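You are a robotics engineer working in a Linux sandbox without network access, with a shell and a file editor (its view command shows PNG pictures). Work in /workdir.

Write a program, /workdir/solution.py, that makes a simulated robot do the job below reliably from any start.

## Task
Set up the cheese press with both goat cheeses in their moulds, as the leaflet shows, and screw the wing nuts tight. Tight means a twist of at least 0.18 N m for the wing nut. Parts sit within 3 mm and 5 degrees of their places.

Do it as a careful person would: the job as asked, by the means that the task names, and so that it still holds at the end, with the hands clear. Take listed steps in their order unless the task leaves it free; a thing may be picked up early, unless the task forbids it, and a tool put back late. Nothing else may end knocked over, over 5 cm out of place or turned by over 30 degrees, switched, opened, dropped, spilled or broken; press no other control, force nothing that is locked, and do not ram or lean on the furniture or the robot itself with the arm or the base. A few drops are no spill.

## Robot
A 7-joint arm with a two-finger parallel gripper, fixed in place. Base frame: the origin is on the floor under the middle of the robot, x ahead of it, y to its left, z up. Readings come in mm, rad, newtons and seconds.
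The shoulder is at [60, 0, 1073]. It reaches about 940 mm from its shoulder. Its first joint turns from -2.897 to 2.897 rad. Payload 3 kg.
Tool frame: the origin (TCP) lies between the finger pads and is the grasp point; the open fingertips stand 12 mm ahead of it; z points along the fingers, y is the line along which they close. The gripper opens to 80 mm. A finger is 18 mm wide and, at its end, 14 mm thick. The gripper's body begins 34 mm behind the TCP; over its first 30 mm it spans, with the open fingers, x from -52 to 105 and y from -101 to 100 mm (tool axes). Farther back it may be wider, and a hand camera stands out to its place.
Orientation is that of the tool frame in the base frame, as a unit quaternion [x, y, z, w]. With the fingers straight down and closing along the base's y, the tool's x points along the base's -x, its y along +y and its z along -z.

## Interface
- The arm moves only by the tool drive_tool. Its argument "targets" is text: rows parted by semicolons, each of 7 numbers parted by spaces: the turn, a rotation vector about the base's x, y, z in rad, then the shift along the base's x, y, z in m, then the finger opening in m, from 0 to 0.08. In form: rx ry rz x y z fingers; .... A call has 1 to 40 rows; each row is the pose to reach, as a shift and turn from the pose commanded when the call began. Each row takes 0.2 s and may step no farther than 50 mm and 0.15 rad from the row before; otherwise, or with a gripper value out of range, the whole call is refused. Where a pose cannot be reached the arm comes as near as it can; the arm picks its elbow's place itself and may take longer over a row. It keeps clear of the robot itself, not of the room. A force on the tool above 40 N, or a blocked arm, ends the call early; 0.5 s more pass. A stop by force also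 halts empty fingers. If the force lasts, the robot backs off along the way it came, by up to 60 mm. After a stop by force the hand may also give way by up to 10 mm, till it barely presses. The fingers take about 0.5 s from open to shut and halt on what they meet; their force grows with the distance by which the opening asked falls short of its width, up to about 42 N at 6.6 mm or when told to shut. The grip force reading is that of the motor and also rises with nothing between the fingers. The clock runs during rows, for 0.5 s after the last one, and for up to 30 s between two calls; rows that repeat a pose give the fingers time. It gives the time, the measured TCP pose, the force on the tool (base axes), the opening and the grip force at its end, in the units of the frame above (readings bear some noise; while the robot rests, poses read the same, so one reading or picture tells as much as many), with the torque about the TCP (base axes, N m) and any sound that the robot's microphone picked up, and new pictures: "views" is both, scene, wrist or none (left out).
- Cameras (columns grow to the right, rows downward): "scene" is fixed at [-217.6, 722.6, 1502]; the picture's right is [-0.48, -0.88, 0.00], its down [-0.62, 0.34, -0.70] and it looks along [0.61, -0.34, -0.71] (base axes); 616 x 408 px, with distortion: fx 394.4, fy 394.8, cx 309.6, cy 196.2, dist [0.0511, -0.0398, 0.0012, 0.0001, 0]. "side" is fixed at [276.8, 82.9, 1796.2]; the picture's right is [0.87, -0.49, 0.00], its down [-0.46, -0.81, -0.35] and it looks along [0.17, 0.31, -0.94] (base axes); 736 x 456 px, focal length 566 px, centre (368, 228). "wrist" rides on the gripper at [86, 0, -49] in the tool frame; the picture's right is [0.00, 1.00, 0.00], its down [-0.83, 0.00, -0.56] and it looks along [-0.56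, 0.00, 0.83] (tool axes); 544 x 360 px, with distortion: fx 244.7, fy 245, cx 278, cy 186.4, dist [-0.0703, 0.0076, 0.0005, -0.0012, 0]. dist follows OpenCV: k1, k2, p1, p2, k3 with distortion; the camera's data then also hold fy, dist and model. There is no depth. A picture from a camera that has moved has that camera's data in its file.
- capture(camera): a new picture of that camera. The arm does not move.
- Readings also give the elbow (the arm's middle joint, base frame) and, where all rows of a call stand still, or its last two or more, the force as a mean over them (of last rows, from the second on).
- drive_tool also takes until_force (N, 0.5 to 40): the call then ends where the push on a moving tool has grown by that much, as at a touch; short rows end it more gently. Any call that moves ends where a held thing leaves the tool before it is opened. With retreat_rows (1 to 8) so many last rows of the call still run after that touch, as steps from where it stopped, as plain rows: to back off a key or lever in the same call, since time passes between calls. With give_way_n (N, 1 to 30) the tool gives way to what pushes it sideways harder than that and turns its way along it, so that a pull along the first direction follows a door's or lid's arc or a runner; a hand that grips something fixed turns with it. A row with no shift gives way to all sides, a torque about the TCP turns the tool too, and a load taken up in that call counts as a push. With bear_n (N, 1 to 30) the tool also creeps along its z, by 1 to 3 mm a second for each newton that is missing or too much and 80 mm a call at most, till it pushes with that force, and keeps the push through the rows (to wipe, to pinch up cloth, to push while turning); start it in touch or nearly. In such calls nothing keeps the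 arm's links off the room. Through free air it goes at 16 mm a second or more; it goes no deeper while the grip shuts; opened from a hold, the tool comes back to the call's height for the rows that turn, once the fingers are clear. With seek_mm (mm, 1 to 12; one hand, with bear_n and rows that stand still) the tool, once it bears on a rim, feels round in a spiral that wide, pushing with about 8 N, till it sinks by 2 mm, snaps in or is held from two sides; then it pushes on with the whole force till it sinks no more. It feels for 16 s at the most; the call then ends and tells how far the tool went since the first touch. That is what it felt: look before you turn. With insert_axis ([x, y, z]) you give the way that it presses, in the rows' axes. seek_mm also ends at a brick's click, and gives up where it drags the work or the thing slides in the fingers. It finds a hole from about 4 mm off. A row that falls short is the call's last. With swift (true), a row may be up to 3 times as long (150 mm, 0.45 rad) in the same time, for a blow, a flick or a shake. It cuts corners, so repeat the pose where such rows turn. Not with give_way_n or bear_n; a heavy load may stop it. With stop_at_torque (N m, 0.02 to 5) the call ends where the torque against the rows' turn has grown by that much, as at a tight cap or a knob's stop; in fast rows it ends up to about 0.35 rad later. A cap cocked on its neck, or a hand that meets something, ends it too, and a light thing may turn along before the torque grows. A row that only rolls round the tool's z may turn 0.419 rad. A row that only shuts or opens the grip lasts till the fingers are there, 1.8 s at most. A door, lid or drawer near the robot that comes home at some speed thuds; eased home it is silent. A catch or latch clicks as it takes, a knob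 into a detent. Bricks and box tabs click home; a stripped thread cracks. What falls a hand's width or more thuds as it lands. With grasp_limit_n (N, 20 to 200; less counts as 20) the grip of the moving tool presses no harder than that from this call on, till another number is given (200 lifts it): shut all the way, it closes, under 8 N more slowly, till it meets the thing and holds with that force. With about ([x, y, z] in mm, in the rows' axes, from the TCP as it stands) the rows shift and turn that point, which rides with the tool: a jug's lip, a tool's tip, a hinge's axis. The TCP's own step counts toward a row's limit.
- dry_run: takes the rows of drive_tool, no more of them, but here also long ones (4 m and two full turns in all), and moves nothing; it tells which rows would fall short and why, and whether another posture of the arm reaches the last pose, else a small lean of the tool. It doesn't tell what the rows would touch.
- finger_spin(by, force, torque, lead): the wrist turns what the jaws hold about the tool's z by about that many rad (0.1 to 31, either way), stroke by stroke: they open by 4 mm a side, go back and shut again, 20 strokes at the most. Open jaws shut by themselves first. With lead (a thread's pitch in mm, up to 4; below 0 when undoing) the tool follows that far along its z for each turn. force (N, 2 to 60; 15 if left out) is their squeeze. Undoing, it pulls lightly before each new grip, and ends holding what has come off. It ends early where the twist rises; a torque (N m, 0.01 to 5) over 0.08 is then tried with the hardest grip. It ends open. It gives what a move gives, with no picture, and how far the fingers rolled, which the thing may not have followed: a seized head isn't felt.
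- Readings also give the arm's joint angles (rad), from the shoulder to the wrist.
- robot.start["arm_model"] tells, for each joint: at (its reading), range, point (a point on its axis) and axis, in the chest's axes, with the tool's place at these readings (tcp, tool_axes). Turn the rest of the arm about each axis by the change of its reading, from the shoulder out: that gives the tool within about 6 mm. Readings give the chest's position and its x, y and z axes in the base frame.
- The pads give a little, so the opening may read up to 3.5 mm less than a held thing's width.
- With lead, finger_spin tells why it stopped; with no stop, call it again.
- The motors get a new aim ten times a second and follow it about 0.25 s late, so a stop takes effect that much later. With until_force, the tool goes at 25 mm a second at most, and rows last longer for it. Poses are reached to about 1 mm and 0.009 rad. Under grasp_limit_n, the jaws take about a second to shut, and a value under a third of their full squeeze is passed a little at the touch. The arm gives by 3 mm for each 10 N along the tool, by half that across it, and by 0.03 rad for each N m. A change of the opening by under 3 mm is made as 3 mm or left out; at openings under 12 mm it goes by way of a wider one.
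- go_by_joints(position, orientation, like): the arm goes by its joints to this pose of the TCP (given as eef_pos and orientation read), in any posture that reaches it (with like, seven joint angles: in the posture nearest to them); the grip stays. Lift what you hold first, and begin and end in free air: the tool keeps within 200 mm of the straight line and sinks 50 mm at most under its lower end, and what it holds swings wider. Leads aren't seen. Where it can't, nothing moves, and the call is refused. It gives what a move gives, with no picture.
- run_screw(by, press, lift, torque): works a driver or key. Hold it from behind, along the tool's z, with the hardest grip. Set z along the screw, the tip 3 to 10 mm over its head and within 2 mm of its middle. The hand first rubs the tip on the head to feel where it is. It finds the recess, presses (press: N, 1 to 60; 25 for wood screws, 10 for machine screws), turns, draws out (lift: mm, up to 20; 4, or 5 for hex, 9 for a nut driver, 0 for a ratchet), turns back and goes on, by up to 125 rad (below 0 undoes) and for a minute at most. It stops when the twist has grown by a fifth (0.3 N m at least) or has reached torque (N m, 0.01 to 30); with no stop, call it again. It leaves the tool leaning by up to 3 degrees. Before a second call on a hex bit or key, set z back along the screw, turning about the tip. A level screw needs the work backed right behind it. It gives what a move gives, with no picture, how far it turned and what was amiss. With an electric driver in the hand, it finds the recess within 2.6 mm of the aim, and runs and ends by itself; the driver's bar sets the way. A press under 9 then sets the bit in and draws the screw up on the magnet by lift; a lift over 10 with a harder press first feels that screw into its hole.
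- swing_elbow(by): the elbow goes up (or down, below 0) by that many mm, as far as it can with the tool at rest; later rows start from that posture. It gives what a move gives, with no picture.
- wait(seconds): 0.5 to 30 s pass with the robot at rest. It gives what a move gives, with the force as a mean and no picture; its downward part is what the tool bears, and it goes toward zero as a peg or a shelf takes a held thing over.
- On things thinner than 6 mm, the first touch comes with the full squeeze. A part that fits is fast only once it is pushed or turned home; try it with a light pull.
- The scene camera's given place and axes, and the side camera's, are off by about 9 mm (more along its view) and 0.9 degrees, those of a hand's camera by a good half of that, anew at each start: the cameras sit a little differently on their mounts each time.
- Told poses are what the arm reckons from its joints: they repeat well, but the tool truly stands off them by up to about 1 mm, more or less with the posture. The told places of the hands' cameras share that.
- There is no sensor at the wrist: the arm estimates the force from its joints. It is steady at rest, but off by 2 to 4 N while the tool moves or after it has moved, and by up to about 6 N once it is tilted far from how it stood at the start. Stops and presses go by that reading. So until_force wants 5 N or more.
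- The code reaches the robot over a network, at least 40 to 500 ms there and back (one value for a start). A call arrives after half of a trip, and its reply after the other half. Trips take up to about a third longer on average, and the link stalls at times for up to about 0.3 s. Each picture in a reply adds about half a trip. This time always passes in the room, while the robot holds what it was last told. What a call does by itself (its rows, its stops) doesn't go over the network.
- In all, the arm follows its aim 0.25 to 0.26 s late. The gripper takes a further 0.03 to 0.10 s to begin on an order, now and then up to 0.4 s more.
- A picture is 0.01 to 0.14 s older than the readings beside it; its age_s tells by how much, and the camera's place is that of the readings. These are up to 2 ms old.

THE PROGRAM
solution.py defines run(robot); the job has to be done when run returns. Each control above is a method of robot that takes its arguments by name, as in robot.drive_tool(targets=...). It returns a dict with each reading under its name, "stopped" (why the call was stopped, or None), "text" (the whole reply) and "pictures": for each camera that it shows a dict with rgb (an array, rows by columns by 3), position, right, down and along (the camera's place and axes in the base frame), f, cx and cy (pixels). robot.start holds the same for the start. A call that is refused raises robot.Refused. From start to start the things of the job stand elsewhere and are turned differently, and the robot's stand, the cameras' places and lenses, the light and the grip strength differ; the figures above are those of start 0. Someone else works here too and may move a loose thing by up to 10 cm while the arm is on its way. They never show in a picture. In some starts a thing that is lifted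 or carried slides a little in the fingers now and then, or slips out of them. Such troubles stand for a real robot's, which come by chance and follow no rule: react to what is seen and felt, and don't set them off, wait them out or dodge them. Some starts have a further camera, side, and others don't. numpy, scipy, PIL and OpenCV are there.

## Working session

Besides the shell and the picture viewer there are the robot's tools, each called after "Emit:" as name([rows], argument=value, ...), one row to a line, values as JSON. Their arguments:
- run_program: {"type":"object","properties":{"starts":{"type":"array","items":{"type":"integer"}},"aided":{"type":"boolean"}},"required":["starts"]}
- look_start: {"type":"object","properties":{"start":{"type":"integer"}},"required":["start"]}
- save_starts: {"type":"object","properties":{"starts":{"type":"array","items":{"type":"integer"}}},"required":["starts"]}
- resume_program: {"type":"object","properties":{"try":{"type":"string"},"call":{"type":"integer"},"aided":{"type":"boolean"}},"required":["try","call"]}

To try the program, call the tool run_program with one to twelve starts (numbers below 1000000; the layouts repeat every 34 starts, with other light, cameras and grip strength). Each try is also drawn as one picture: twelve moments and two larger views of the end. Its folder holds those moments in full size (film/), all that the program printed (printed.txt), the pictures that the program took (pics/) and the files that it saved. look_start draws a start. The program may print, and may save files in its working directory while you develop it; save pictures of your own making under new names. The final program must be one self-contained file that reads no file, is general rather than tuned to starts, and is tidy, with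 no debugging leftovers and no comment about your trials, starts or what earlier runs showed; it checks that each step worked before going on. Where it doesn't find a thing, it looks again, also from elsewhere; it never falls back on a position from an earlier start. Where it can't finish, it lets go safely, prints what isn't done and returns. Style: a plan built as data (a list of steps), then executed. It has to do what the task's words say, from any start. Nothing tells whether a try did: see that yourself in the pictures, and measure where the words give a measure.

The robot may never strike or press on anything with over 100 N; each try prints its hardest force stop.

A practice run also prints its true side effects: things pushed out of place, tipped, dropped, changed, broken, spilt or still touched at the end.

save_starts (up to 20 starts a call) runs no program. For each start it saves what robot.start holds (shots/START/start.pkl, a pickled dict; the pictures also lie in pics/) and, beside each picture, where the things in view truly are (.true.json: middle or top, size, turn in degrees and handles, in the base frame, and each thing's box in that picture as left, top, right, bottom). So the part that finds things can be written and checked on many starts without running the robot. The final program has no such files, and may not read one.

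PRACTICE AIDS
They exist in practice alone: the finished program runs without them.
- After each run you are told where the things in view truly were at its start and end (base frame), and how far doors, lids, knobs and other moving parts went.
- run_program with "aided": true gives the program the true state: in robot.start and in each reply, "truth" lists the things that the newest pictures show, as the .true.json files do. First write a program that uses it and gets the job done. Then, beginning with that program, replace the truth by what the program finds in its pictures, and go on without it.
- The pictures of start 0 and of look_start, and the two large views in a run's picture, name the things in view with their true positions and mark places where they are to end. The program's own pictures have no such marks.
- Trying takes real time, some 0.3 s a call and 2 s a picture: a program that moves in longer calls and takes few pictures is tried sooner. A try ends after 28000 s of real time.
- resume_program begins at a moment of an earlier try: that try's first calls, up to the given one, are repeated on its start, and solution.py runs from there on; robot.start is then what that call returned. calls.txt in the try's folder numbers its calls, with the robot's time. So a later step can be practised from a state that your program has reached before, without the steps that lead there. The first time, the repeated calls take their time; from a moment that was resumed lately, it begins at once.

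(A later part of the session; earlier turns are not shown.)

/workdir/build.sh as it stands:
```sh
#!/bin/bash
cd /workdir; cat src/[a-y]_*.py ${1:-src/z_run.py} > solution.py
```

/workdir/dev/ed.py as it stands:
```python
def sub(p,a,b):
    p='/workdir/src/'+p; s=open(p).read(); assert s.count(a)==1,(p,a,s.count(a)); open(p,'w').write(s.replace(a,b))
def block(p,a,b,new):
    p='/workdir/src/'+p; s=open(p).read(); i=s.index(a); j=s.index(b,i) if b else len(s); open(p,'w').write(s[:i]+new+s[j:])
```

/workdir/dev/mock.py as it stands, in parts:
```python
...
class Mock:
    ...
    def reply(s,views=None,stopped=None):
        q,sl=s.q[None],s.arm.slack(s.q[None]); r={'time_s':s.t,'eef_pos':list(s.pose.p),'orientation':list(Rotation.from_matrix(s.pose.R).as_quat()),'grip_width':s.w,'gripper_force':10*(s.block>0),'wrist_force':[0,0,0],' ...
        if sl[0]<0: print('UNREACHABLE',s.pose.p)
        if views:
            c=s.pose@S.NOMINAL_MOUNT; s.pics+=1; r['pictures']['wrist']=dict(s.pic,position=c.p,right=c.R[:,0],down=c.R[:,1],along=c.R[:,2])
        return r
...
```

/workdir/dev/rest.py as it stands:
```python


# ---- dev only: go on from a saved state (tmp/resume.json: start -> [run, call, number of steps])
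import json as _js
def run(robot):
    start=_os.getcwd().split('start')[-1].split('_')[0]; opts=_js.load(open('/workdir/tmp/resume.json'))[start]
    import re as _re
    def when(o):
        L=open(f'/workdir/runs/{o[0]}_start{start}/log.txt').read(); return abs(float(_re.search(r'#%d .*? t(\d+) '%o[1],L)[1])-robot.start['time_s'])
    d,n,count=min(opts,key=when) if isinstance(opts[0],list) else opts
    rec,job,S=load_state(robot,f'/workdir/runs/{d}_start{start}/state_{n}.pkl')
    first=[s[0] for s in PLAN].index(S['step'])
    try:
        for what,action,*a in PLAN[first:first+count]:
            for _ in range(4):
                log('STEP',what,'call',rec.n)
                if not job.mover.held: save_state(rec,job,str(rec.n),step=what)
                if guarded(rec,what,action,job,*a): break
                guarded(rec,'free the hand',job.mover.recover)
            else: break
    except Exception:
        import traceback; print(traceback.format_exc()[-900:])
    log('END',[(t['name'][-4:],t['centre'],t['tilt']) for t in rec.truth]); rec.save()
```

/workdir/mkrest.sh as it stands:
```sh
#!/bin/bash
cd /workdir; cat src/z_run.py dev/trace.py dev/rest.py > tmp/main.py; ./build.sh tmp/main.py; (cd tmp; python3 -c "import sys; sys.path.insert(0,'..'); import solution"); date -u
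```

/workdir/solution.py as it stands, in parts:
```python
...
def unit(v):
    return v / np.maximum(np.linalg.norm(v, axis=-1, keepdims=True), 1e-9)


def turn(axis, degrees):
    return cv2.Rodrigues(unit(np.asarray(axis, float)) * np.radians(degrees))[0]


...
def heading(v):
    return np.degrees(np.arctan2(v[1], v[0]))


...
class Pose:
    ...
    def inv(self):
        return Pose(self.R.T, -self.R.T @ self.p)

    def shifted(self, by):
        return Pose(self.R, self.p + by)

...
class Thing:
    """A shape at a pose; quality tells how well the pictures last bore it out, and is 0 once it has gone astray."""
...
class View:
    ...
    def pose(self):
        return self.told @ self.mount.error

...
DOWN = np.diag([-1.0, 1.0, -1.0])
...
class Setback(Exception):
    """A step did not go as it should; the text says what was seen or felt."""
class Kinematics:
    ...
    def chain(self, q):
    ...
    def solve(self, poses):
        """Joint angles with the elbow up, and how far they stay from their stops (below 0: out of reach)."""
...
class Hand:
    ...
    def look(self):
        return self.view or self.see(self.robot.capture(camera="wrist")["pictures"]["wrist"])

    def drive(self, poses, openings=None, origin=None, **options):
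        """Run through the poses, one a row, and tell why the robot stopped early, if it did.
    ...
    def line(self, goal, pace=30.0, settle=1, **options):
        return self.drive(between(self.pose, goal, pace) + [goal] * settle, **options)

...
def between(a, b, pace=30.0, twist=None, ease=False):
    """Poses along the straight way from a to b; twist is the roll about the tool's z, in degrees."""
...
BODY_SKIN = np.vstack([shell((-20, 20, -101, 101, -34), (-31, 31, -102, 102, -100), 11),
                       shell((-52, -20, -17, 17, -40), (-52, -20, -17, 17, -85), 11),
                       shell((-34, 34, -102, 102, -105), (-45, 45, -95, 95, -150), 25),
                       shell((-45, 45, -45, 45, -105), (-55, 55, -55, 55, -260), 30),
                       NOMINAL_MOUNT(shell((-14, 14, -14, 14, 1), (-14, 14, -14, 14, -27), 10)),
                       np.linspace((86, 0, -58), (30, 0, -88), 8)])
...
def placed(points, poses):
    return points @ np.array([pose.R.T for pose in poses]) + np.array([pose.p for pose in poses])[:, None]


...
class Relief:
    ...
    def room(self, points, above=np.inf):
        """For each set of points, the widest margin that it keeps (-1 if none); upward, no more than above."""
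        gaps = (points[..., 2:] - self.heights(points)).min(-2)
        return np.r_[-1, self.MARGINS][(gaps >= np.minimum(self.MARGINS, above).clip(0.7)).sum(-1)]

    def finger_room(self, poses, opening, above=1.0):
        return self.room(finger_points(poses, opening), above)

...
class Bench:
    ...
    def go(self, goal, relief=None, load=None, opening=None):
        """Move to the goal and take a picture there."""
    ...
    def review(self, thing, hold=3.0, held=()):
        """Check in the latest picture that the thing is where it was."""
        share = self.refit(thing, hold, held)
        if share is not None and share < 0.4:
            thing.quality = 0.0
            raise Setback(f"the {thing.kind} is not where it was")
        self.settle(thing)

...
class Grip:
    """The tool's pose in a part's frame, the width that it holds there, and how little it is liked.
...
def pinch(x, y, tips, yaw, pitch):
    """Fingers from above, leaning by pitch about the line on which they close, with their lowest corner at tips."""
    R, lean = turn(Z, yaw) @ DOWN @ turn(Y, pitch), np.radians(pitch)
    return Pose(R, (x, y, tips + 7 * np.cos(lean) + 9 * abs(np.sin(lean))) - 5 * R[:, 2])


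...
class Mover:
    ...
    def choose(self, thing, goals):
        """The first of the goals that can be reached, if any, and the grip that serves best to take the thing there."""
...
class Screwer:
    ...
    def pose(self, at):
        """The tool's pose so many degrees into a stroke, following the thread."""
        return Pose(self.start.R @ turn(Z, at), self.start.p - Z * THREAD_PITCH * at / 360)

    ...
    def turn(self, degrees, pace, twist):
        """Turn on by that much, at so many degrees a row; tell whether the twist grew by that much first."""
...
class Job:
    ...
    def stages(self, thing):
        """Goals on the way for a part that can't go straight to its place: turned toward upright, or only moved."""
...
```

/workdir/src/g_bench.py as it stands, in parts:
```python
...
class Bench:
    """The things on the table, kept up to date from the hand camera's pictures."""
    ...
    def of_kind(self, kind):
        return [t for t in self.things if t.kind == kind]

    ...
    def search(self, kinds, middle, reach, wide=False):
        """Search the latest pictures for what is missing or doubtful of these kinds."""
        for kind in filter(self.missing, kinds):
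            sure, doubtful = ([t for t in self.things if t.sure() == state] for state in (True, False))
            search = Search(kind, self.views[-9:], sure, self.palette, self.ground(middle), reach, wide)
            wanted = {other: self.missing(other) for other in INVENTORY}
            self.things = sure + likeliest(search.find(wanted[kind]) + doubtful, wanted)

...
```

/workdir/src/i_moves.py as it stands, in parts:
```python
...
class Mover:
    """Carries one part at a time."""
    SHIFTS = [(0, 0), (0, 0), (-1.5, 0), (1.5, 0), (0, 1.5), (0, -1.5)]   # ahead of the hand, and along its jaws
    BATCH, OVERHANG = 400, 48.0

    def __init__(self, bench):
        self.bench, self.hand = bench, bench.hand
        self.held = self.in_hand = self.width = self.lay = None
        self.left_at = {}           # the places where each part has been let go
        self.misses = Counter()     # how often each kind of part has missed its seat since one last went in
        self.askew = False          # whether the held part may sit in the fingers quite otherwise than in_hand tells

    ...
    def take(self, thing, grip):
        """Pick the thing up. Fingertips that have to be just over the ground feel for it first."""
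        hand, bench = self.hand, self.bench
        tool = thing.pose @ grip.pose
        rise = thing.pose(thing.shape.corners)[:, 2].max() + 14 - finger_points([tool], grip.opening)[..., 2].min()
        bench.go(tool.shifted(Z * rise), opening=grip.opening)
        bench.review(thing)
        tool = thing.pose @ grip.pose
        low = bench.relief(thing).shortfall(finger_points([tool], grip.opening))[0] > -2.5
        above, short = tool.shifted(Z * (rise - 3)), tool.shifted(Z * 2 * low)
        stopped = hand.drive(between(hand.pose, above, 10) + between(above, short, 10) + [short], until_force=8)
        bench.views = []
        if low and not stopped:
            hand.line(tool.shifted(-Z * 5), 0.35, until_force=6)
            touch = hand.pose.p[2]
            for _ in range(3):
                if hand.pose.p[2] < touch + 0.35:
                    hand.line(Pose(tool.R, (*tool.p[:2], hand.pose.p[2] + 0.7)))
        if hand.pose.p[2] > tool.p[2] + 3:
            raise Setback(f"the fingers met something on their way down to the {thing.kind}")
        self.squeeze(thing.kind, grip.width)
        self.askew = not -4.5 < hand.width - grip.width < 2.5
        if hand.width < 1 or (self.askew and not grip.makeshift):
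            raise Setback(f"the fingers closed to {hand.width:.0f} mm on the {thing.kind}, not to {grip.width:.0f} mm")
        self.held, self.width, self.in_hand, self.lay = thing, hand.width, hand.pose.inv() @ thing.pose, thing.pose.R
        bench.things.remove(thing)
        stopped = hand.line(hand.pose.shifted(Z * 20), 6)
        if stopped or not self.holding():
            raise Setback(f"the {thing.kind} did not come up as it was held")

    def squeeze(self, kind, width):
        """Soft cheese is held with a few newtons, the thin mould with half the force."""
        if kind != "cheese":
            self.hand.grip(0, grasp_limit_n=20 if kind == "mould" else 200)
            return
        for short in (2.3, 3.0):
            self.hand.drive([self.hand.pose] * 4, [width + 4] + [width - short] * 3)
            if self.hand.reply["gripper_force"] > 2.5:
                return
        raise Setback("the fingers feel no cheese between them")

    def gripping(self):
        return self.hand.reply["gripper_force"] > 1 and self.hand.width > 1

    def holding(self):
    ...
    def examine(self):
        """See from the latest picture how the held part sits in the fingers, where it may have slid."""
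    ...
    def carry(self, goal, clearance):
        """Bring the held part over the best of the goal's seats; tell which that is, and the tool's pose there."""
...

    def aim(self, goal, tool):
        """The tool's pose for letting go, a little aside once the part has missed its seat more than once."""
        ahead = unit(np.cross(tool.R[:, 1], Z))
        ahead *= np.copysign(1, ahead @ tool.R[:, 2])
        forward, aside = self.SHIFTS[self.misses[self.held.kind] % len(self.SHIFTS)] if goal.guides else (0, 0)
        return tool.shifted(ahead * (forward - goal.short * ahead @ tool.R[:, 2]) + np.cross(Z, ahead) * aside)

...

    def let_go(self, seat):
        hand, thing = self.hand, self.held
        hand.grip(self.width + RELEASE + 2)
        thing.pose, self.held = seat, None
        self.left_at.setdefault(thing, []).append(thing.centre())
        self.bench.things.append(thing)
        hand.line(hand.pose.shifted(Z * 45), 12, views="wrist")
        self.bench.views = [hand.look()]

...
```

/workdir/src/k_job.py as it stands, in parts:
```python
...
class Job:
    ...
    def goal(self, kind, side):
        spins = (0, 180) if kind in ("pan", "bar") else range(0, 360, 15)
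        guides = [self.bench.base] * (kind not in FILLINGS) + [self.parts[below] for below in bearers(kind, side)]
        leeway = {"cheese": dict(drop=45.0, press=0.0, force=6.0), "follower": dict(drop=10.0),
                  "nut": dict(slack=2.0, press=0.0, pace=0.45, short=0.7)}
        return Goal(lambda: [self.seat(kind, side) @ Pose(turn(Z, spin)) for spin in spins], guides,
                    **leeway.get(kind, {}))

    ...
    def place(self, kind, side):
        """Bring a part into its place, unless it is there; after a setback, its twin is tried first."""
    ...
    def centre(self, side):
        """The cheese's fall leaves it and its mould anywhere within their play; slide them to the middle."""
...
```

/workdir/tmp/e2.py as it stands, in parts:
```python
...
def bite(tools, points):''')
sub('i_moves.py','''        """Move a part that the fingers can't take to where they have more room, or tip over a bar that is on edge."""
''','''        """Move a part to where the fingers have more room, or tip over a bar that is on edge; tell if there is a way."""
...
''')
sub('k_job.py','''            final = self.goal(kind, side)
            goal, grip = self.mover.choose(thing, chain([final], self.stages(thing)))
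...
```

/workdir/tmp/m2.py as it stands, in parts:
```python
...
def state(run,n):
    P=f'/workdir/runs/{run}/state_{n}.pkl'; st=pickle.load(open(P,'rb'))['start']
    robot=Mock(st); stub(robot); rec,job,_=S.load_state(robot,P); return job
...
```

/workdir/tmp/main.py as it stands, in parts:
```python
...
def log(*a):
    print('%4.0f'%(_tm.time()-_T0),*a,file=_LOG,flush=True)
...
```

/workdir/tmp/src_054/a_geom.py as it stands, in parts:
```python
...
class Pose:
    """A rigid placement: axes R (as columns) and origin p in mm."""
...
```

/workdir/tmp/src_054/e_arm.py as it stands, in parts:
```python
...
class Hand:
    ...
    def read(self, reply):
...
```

```bash
cd /workdir; python3 - <<'E'
import sys; sys.path.insert(0,'dev')
from ed import sub, block
sub('k_job.py','short=0.7','short=0.8')
sub('i_moves.py','[(0, 0), (0, 0), (-1.5, 0), (1.5, 0), (0, 1.5), (0, -1.5)]','[(0, 0), (0, 0), (-1.4, 0), (1.4, 0), (0, 1.4), (0, -1.4)]')
sub('i_moves.py',"# how often each kind of part has missed its seat since one last went in","# how often each kind of part has missed its kind of goal since it last got there")
block('i_moves.py','    def aim(self, goal, tool):','    def let_go(self, seat):','''    def aim(self, goal, tool, misses):
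        """The tool's pose for letting go, a little aside once the part has missed its seat more than once."""
        ahead = unit(np.cross(tool.R[:, 1], Z))
        ahead *= np.copysign(1, ahead @ tool.R[:, 2])
        forward, aside = self.SHIFTS[misses % len(self.SHIFTS)]
        return tool.shifted(ahead * (forward - goal.short * ahead @ tool.R[:, 2]) + np.cross(Z, ahead) * aside)

    def put(self, goal):
        """Lower the held part onto its seat, trying anew where it sticks, and let it go."""
        hand, bench, thing = self.hand, self.bench, self.held
        case = thing.kind, bool(goal.guides)
        index, _ = self.carry(goal, 8)
        for _ in self.SHIFTS:
            self.examine()
            for guide in goal.guides:
                bench.review(guide, 20, [thing])
            seat = goal.seats()[index]
            landings = self.landings([seat], self.in_hand, self.width, bench.relief(), goal.drop)
            if not landings:
                raise Setback(f"the {thing.kind} can't be put down as it now sits in the fingers")
            tool = self.aim(goal, landings[0][2], self.misses[case])
            above = tool.shifted(Z * max(hand.pose.p[2] - tool.p[2], 7))
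            near, home = tool.shifted(Z * 7), tool.shifted(-Z * goal.press)
            hand.line(above, 8, settle=0)
            hand.drive(between(above, near, 8) + between(near, home, goal.pace), until_force=goal.force)
            if goal.slack < hand.pose.p[2] - tool.p[2] < min(2 * goal.slack, 6) and self.holding():
                hand.line(home, 0.7 * goal.pace, until_force=goal.force + 4)
            left, holding = hand.pose.p[2] - tool.p[2], self.holding()
            self.misses[case] = 0 if left < goal.slack and holding else self.misses[case] + (1 if holding else 2)
            if left < goal.slack:
                return self.let_go(seat)
            if not holding:
                raise Setback(f"the {thing.kind} left the fingers short of its place")
            print(f"The {thing.kind} stuck {left:.0f} mm above its place.")
            hand.line(above, 8, views="wrist")
            bench.views = [hand.look()]
        for guide in goal.guides:
            guide.quality = min(guide.quality, Thing.DOUBTFUL)
        raise Setback(f"the {thing.kind} does not go down into its place")

''')
sub('i_moves.py','''            raise Setback(f"the {thing.kind} did not come up as it was held")

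''','''            raise Setback(f"the {thing.kind} did not come up as it was held")
        if thing.kind == "nut":
            self.sidestep()

    def sidestep(self):
        """Bring a part that reaches under the bar out from there, so that it does not catch on its way up."""
        hand, relief = self.hand, self.bench.relief()
        load = self.in_hand(self.held.shape.skin)
        if relief.room(hand.pose(load)) < 3:
            tools = [hand.pose.shifted(turn(Z, bearing) @ X * far) for far in (8, 16) for bearing in range(0, 360, 30)]
            rooms = np.minimum(relief.room(placed(np.vstack([load, BODY_SKIN]), tools)),
                               relief.finger_room(tools, hand.width))
            if rooms.max() >= 3:
                hand.line(tools[rooms.clip(None, 6).argmax()], 2, until_force=6)

''')
E
./build.sh; awk 'length>120' solution.py; cat tmp/m2.py | head -30; cat dev/mock.py | head -60
```

```text
import sys,resource; sys.path.insert(0,'/workdir/dev')
from mock import *
rs=lambda:resource.getrusage(resource.RUSAGE_SELF).ru_maxrss//1024
def state(run,n):
    P=f'/workdir/runs/{run}/state_{n}.pkl'; st=pickle.load(open(P,'rb'))['start']
    robot=Mock(st); stub(robot); rec,job,_=S.load_state(robot,P); return job
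if __name__=='__main__':
    job=state('026_start24',129); b=job.bench
    nut=min(b.of_kind('nut'),key=lambda t:abs(t.pose.p[1]+341))
    c=nut.centre(); nut.pose=nut.pose.nudged(np.r_[np.radians([0.1,16.5,-0.4]),0,0,0]); nut.pose.p+=np.array([612.6,-341,756.8])-nut.centre()
    print(rs()); t=time.time()
    g,grip=job.mover.choose(nut,S.chain([job.goal('nut',-1)],job.stages(nut)))
    print(rs(),time.time()-t,g.guides,grip.width)
# kinematic mock: runs the program's logic with perfect knowledge and blank pictures
import sys,pickle,os,time,numpy as np
os.chdir('/workdir/tmp'); sys.path.insert(0,'/workdir')
import solution as S
from solution import Pose,Rotation,Z,X,Y,turn
class Mock:
    class Refused(Exception): pass
    def __init__(s,start,now=None):
        s.start=now or start; s.arm=S.Kinematics(start); r=s.start; s.pose=Pose(Rotation.from_quat(r['orientation']).as_matrix(),r['eef_pos']); s.w=80.; s.t=0; s.block=0; s.worst=9; s.q=np.array(r['joint angles'])
        s.pic=dict(pickle.load(open('/workdir/shots/0/start.pkl','rb'))['pictures']['wrist']); s.pic['rgb']=s.pic['rgb']*0+128; s.pics=0
    def reply(s,views=None,stopped=None):
        q,sl=s.q[None],s.arm.slack(s.q[None]); r={'time_s':s.t,'eef_pos':list(s.pose.p),'orientation':list(Rotation.from_matrix(s.pose.R).as_quat()),'grip_width':s.w,'gripper_force':10*(s.block>0),'wrist_force':[0,0,0],'moment':[0,0,0.5*(s.block==18)],'joint angles':list(q[0]),'stopped':stopped,'text':'','pictures':{}}
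        if sl[0]<0: print('UNREACHABLE',s.pose.p)
        if views:
            c=s.pose@S.NOMINAL_MOUNT; s.pics+=1; r['pictures']['wrist']=dict(s.pic,position=c.p,right=c.R[:,0],down=c.R[:,1],along=c.R[:,2])
        return r
    def capture(s,camera): return s.reply(camera)
    def swing_elbow(s,by): s.q=s.arm.solve([s.pose])[0][0]; return s.reply()
    def wait(s,seconds): s.t+=seconds; return s.reply()
    def drive_tool(s,targets,views=None,**k):
        rows=np.array([r.split() for r in targets.split(';')],float); assert len(rows)<=40; prev=s.pose
        for r in rows:
            p=s.pose.nudged(r[:6]*(1,1,1,1e3,1e3,1e3)); d=prev.step_to(p); a=np.linalg.norm(d[:3]); roll=abs(d[:3]@p.R[:,2])>0.999*a
            assert np.linalg.norm(d[3:])<=50 and a<=(0.419 if roll else 0.15) and 0<=r[6]<=.08,(d,r); tr=s.arm.follow(s.q,S.between(prev,p,13)); prev=p
            if tr is None: print('FELL SHORT',p.p.round(),s.q.round(2)); s.q=s.arm.solve([p])[0][0]
            else: s.q=tr[-1]
        if k.get('until_force')==6 and len(rows)>3 and not s.block: p=p.shifted(Z*5)
        s.pose=p; s.w=max(rows[-1,6]*1000,s.block); s.t+=.2*len(rows)+.8
        if rows[-1,6]*1000>s.block+3: s.block=0
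        return s.reply(views)
def stub(robot):
    S.support=lambda *a,**k:(0.8,1000.); S.fit=lambda *a,**k:None; S.Palette.match=lambda *a:1.0
    sq=S.Mover.__dict__.get('_sq') or S.Mover.squeeze; S.Mover._sq=sq
    def squeeze(self,kind,width): robot.block=max(width-1,2); self.hand.grip(0)
    def close(self): self.idle_twists.append(0); robot.block=18; self.hand.grip(0)
    S.Screwer.close=close
    S.Mover.squeeze=squeeze
if __name__=='__main__':
    tape=pickle.load(open(sys.argv[1]+'/tape.pkl','rb')); n=int(sys.argv[2])
    robot=Mock(pickle.load(open('/workdir/shots/0/start.pkl','rb')),[r for a,k,r in tape][n]); stub(robot); t=time.time(); S.run(robot); print('mock done',robot.t,robot.pics,time.time()-t)
```

```bash
cd /workdir; ./mkrest.sh; cat > tmp/m9.py <<'E'
import sys; sys.path.insert(0,'/workdir/tmp')
from m2 import *
import re
d='048_start176'; L=open(f'/workdir/runs/{d}/log.txt').read()
for what,spot in (('set a wing nut on the left',None),('set a wing nut on the left',(-63,35)),('set a wing nut on the left',(-100,30))):
    n=int(re.search('STEP '+what+r'.* call (\d+)',L)[1]); job=state(d,n); b=job.bench
    for t in b.of_kind('nut'): print(t.centre().round(),t.quality)
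    if spot:
        t=b.of_kind('nut')[0]; R=b.base.pose.R@turn(Z,90)@turn(X,90)@turn(Z,17.8)
        t.pose=Pose(R,b.base.pose((*spot,30))-R@t.shape.centre); t.pose.p[2]+=754.5-t.pose(t.shape.points)[:,2].min(); job.tries[b.of_kind('nut')[1]]=5
        S.Bench.inspect=lambda s,t:(setattr(t,'quality',.8),True)[1]
        job.spare=lambda k,s:t
    ss=S.Mover.__dict__.get('_ss') or S.Mover.sidestep; S.Mover._ss=ss
    def side(s): p=s.hand.pose.p; ss(s); print('  sidestep',b.base.pose.R.T@(s.hand.pose.p-p))
    S.Mover.sidestep=side
    t0=time.time()
    try: job.place('nut',-1); print('placed',time.time()-t0)
    except S.Setback as e: print('setback',e)
E
python3 tmp/m9.py 2>&1 | tail -30; (python3 tmp/m5.py 5 pan 4; python3 tmp/m5.py 6 nut 5) 2>&1 | tail -12
```

```text
Traceback (most recent call last):
  File "/workdir/tmp/m9.py", line 4, in <module>
    d='048_start176'; L=open(f'/workdir/runs/{d}/log.txt').read()
                        ~~~~^^^^^^^^^^^^^^^^^^^^^^^^^^^^^^
FileNotFoundError: [Errno 2] No such file or directory: '/workdir/runs/048_start176/log.txt'
start156 pan [-73. -32.  25.] yaw120 tilt0 final 0s
start146 pan [-223.  -80.   17.] yaw75 tilt0 final 0s
start144 pan [-360.  -53.   17.] yaw25 tilt0 final 0s
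start159 pan [-65. -49.  25.] yaw136 tilt6 final 0s
start150 nut [293. -51.  16.] yaw-24 tilt123 final 2s
start158 nut [ 74. 101.   9.] yaw40 tilt90 rest final 5s
start160 nut [303.   2.  16.] yaw-48 tilt123 final 2s
start142 nut [144. 111.  17.] yaw-121 tilt90 final 2s
start142 nut [115. 114.  10.] yaw-121 tilt90 rest final 4s
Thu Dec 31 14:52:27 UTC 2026
```

```bash
cd /workdir; sed -i "s/048_start176/045_start156/" tmp/m9.py; python3 tmp/m9.py 2>&1 | tail -30; ./build.sh; awk 'length>120' solution.py
```

```text
[ 709. -352.  757.] 0.78917405498432
[ 618. -188.  756.] 0.7526145665580126
  sidestep [0. 0. 0.]
  sidestep [0. 0. 0.]
placed 6.177121162414551
[ 709. -352.  757.] 0.78917405498432
[ 618. -188.  756.] 0.7526145665580126
Moving the nut to where it can be taken.
  sidestep [0. 0. 0.]
  sidestep [0. 0. 0.]
placed 8.521728992462158
[ 709. -352.  757.] 0.78917405498432
[ 618. -188.  756.] 0.7526145665580126
Moving the nut to where it can be taken.
  sidestep [0. 0. 0.]
  sidestep [0. 0. 0.]
placed 10.984928846359253
```

```bash
cd /workdir; ./mkrest.sh >/dev/null; cat > tmp/m10.py <<'E'
import sys; sys.path.insert(0,'/workdir/tmp')
from m2 import *
import re
d='045_start156'; L=open(f'/workdir/runs/{d}/log.txt').read(); n=int(re.search('STEP set a wing nut on the left'+r'.* call (\d+)',L)[1])
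for u in (-63,-85,0):
    job=state(d,n); b,m,h=job.bench,job.mover,job.hand; t=b.of_kind('nut')[0]; b.things.remove(t)
    R=b.base.pose.R@turn(Z,90)@turn(X,180); t.pose=Pose(R,b.base.pose((u,36,48))-R@t.shape.centre)
    T=Pose(b.base.pose.R@S.DOWN@turn(Z,90),t.centre()+Z*5+b.base.pose.R[:,1]*8); T=Pose(T.R@turn(Z,0),T.p)
    r=h.robot.robot; r.pose=T; r.q=h.arm.solve([T])[0][0]; r.w=19; h.bias=Pose(); h.read(r.reply()); h.opening=0; r.block=19
    m.held,m.in_hand=t,T.inv()@t.pose; p=h.pose.p; print(b.relief().room(t.pose(t.shape.skin)),end=' '); m.sidestep(); print(u,b.base.pose.R.T@(h.pose.p-p))
E
python3 tmp/m10.py 2>&1 | tail; ./build.sh; awk 'length>120' solution.py; cp solution.py tmp/solution_055.py; rm -rf tmp/src_055; cp -r src tmp/src_055
```

```text
-1.0 -63 [0. 0. 0.]
-1.0 -85 [0. 0. 0.]
-1.0 0 [0. 0. 0.]
```

```bash
cd /workdir; ./mkrest.sh >/dev/null; cat > tmp/m10.py <<'E'
import sys; sys.path.insert(0,'/workdir/tmp')
from m2 import *
import re
d='045_start156'; L=open(f'/workdir/runs/{d}/log.txt').read(); n=int(re.search('STEP set a wing nut on the left'+r'.* call (\d+)',L)[1])
for u,v in ((-85,-36),(-90,36),(90,-34),(-63,36)):
    job=state(d,n); b,m,h=job.bench,job.mover,job.hand; t=b.of_kind('nut')[0]
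    R=b.base.pose.R@turn(Z,90)@turn(X,165); t.pose=Pose(R,b.base.pose((u,v,48))-R@t.shape.centre); t.pose.p[2]+=754.5-t.pose(t.shape.points)[:,2].min()
    g,grip=m.choose(t,S.chain([job.goal('nut',-1)],job.stages(t)))
    if not g: print('none'); continue
    b.things.remove(t); t.pose=t.pose.shifted(Z*20); T=t.pose@grip.pose
    r=h.robot.robot; r.pose=T; r.q=h.arm.solve([T])[0][0]; r.w=grip.width; h.bias=Pose(); h.read(r.reply()); h.opening=0; r.block=grip.width
    m.held,m.in_hand=t,T.inv()@t.pose; p=h.pose.p; print(b.relief().room(t.pose(t.shape.skin)),end=' '); m.sidestep(); print(u,v,b.base.pose.R.T@(h.pose.p-p))
E
python3 tmp/m10.py 2>&1 | tail; ./build.sh; cmp solution.py tmp/solution_055.py
```

```text
none
none
none
none
```

```bash
cd /workdir; ./mkrest.sh >/dev/null; python3 - <<'E'
s=open('tmp/m10.py').read()
s=s.replace("""    g,grip=m.choose(t,S.chain([job.goal('nut',-1)],job.stages(t)))
    if not g: print('none'); continue
""","""    c=t.centre(); away=b.base.pose.R[:,1]*np.sign(v)
    Ts=[S.pinch(*(c+away*4)[:2],c[2]-4,S.heading(away)+a,p) for a in (0,180) for p in (-45,-35,35,45)]
    rel=b.relief(t); T=max(Ts,key=lambda T:rel.room(T.shifted(Z*20)(S.BODY_SKIN))); print('body',rel.room(T.shifted(Z*20)(S.BODY_SKIN)),'fingers',rel.finger_room([T.shifted(Z*20)],19),end=' '); grip=S.Grip(t.pose.inv()@T,19)
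""")
open('tmp/m10.py','w').write(s)
E
python3 tmp/m10.py 2>&1 | tail; ./build.sh; cmp solution.py tmp/solution_055.py
```

```text
FELL SHORT [ 556. -115.  797.] [-0.37  0.55  0.    2.56 -0.38 -0.58 -3.13]
FELL SHORT [ 554. -115.  797.] [-0.37  0.55  0.    2.57 -0.38 -0.58 -3.13]
FELL SHORT [ 552. -115.  797.] [-0.37  0.55  0.    2.57 -0.38 -0.58 -3.13]
FELL SHORT [ 550. -115.  797.] [-0.37  0.55  0.    2.58 -0.38 -0.58 -3.13]
FELL SHORT [ 548. -115.  797.] [-0.37  0.55  0.    2.59 -0.38 -0.58 -3.14]
FELL SHORT [ 546. -115.  797.] [-0.37  0.55  0.    2.59 -0.38 -0.58 -3.14]
FELL SHORT [ 544. -115.  797.] [-0.38  0.54  0.    2.6  -0.38 -0.58 -3.14]
FELL SHORT [ 544. -115.  797.] [-0.38  0.54  0.    2.6  -0.38 -0.58 -3.14]
90 -34 [ -0.0794051  -15.99977041  -0.03227644]
body 18.0 fingers [-1.] -1.0 -63 36 [-13.81612429   8.068633     0.02463664]
```

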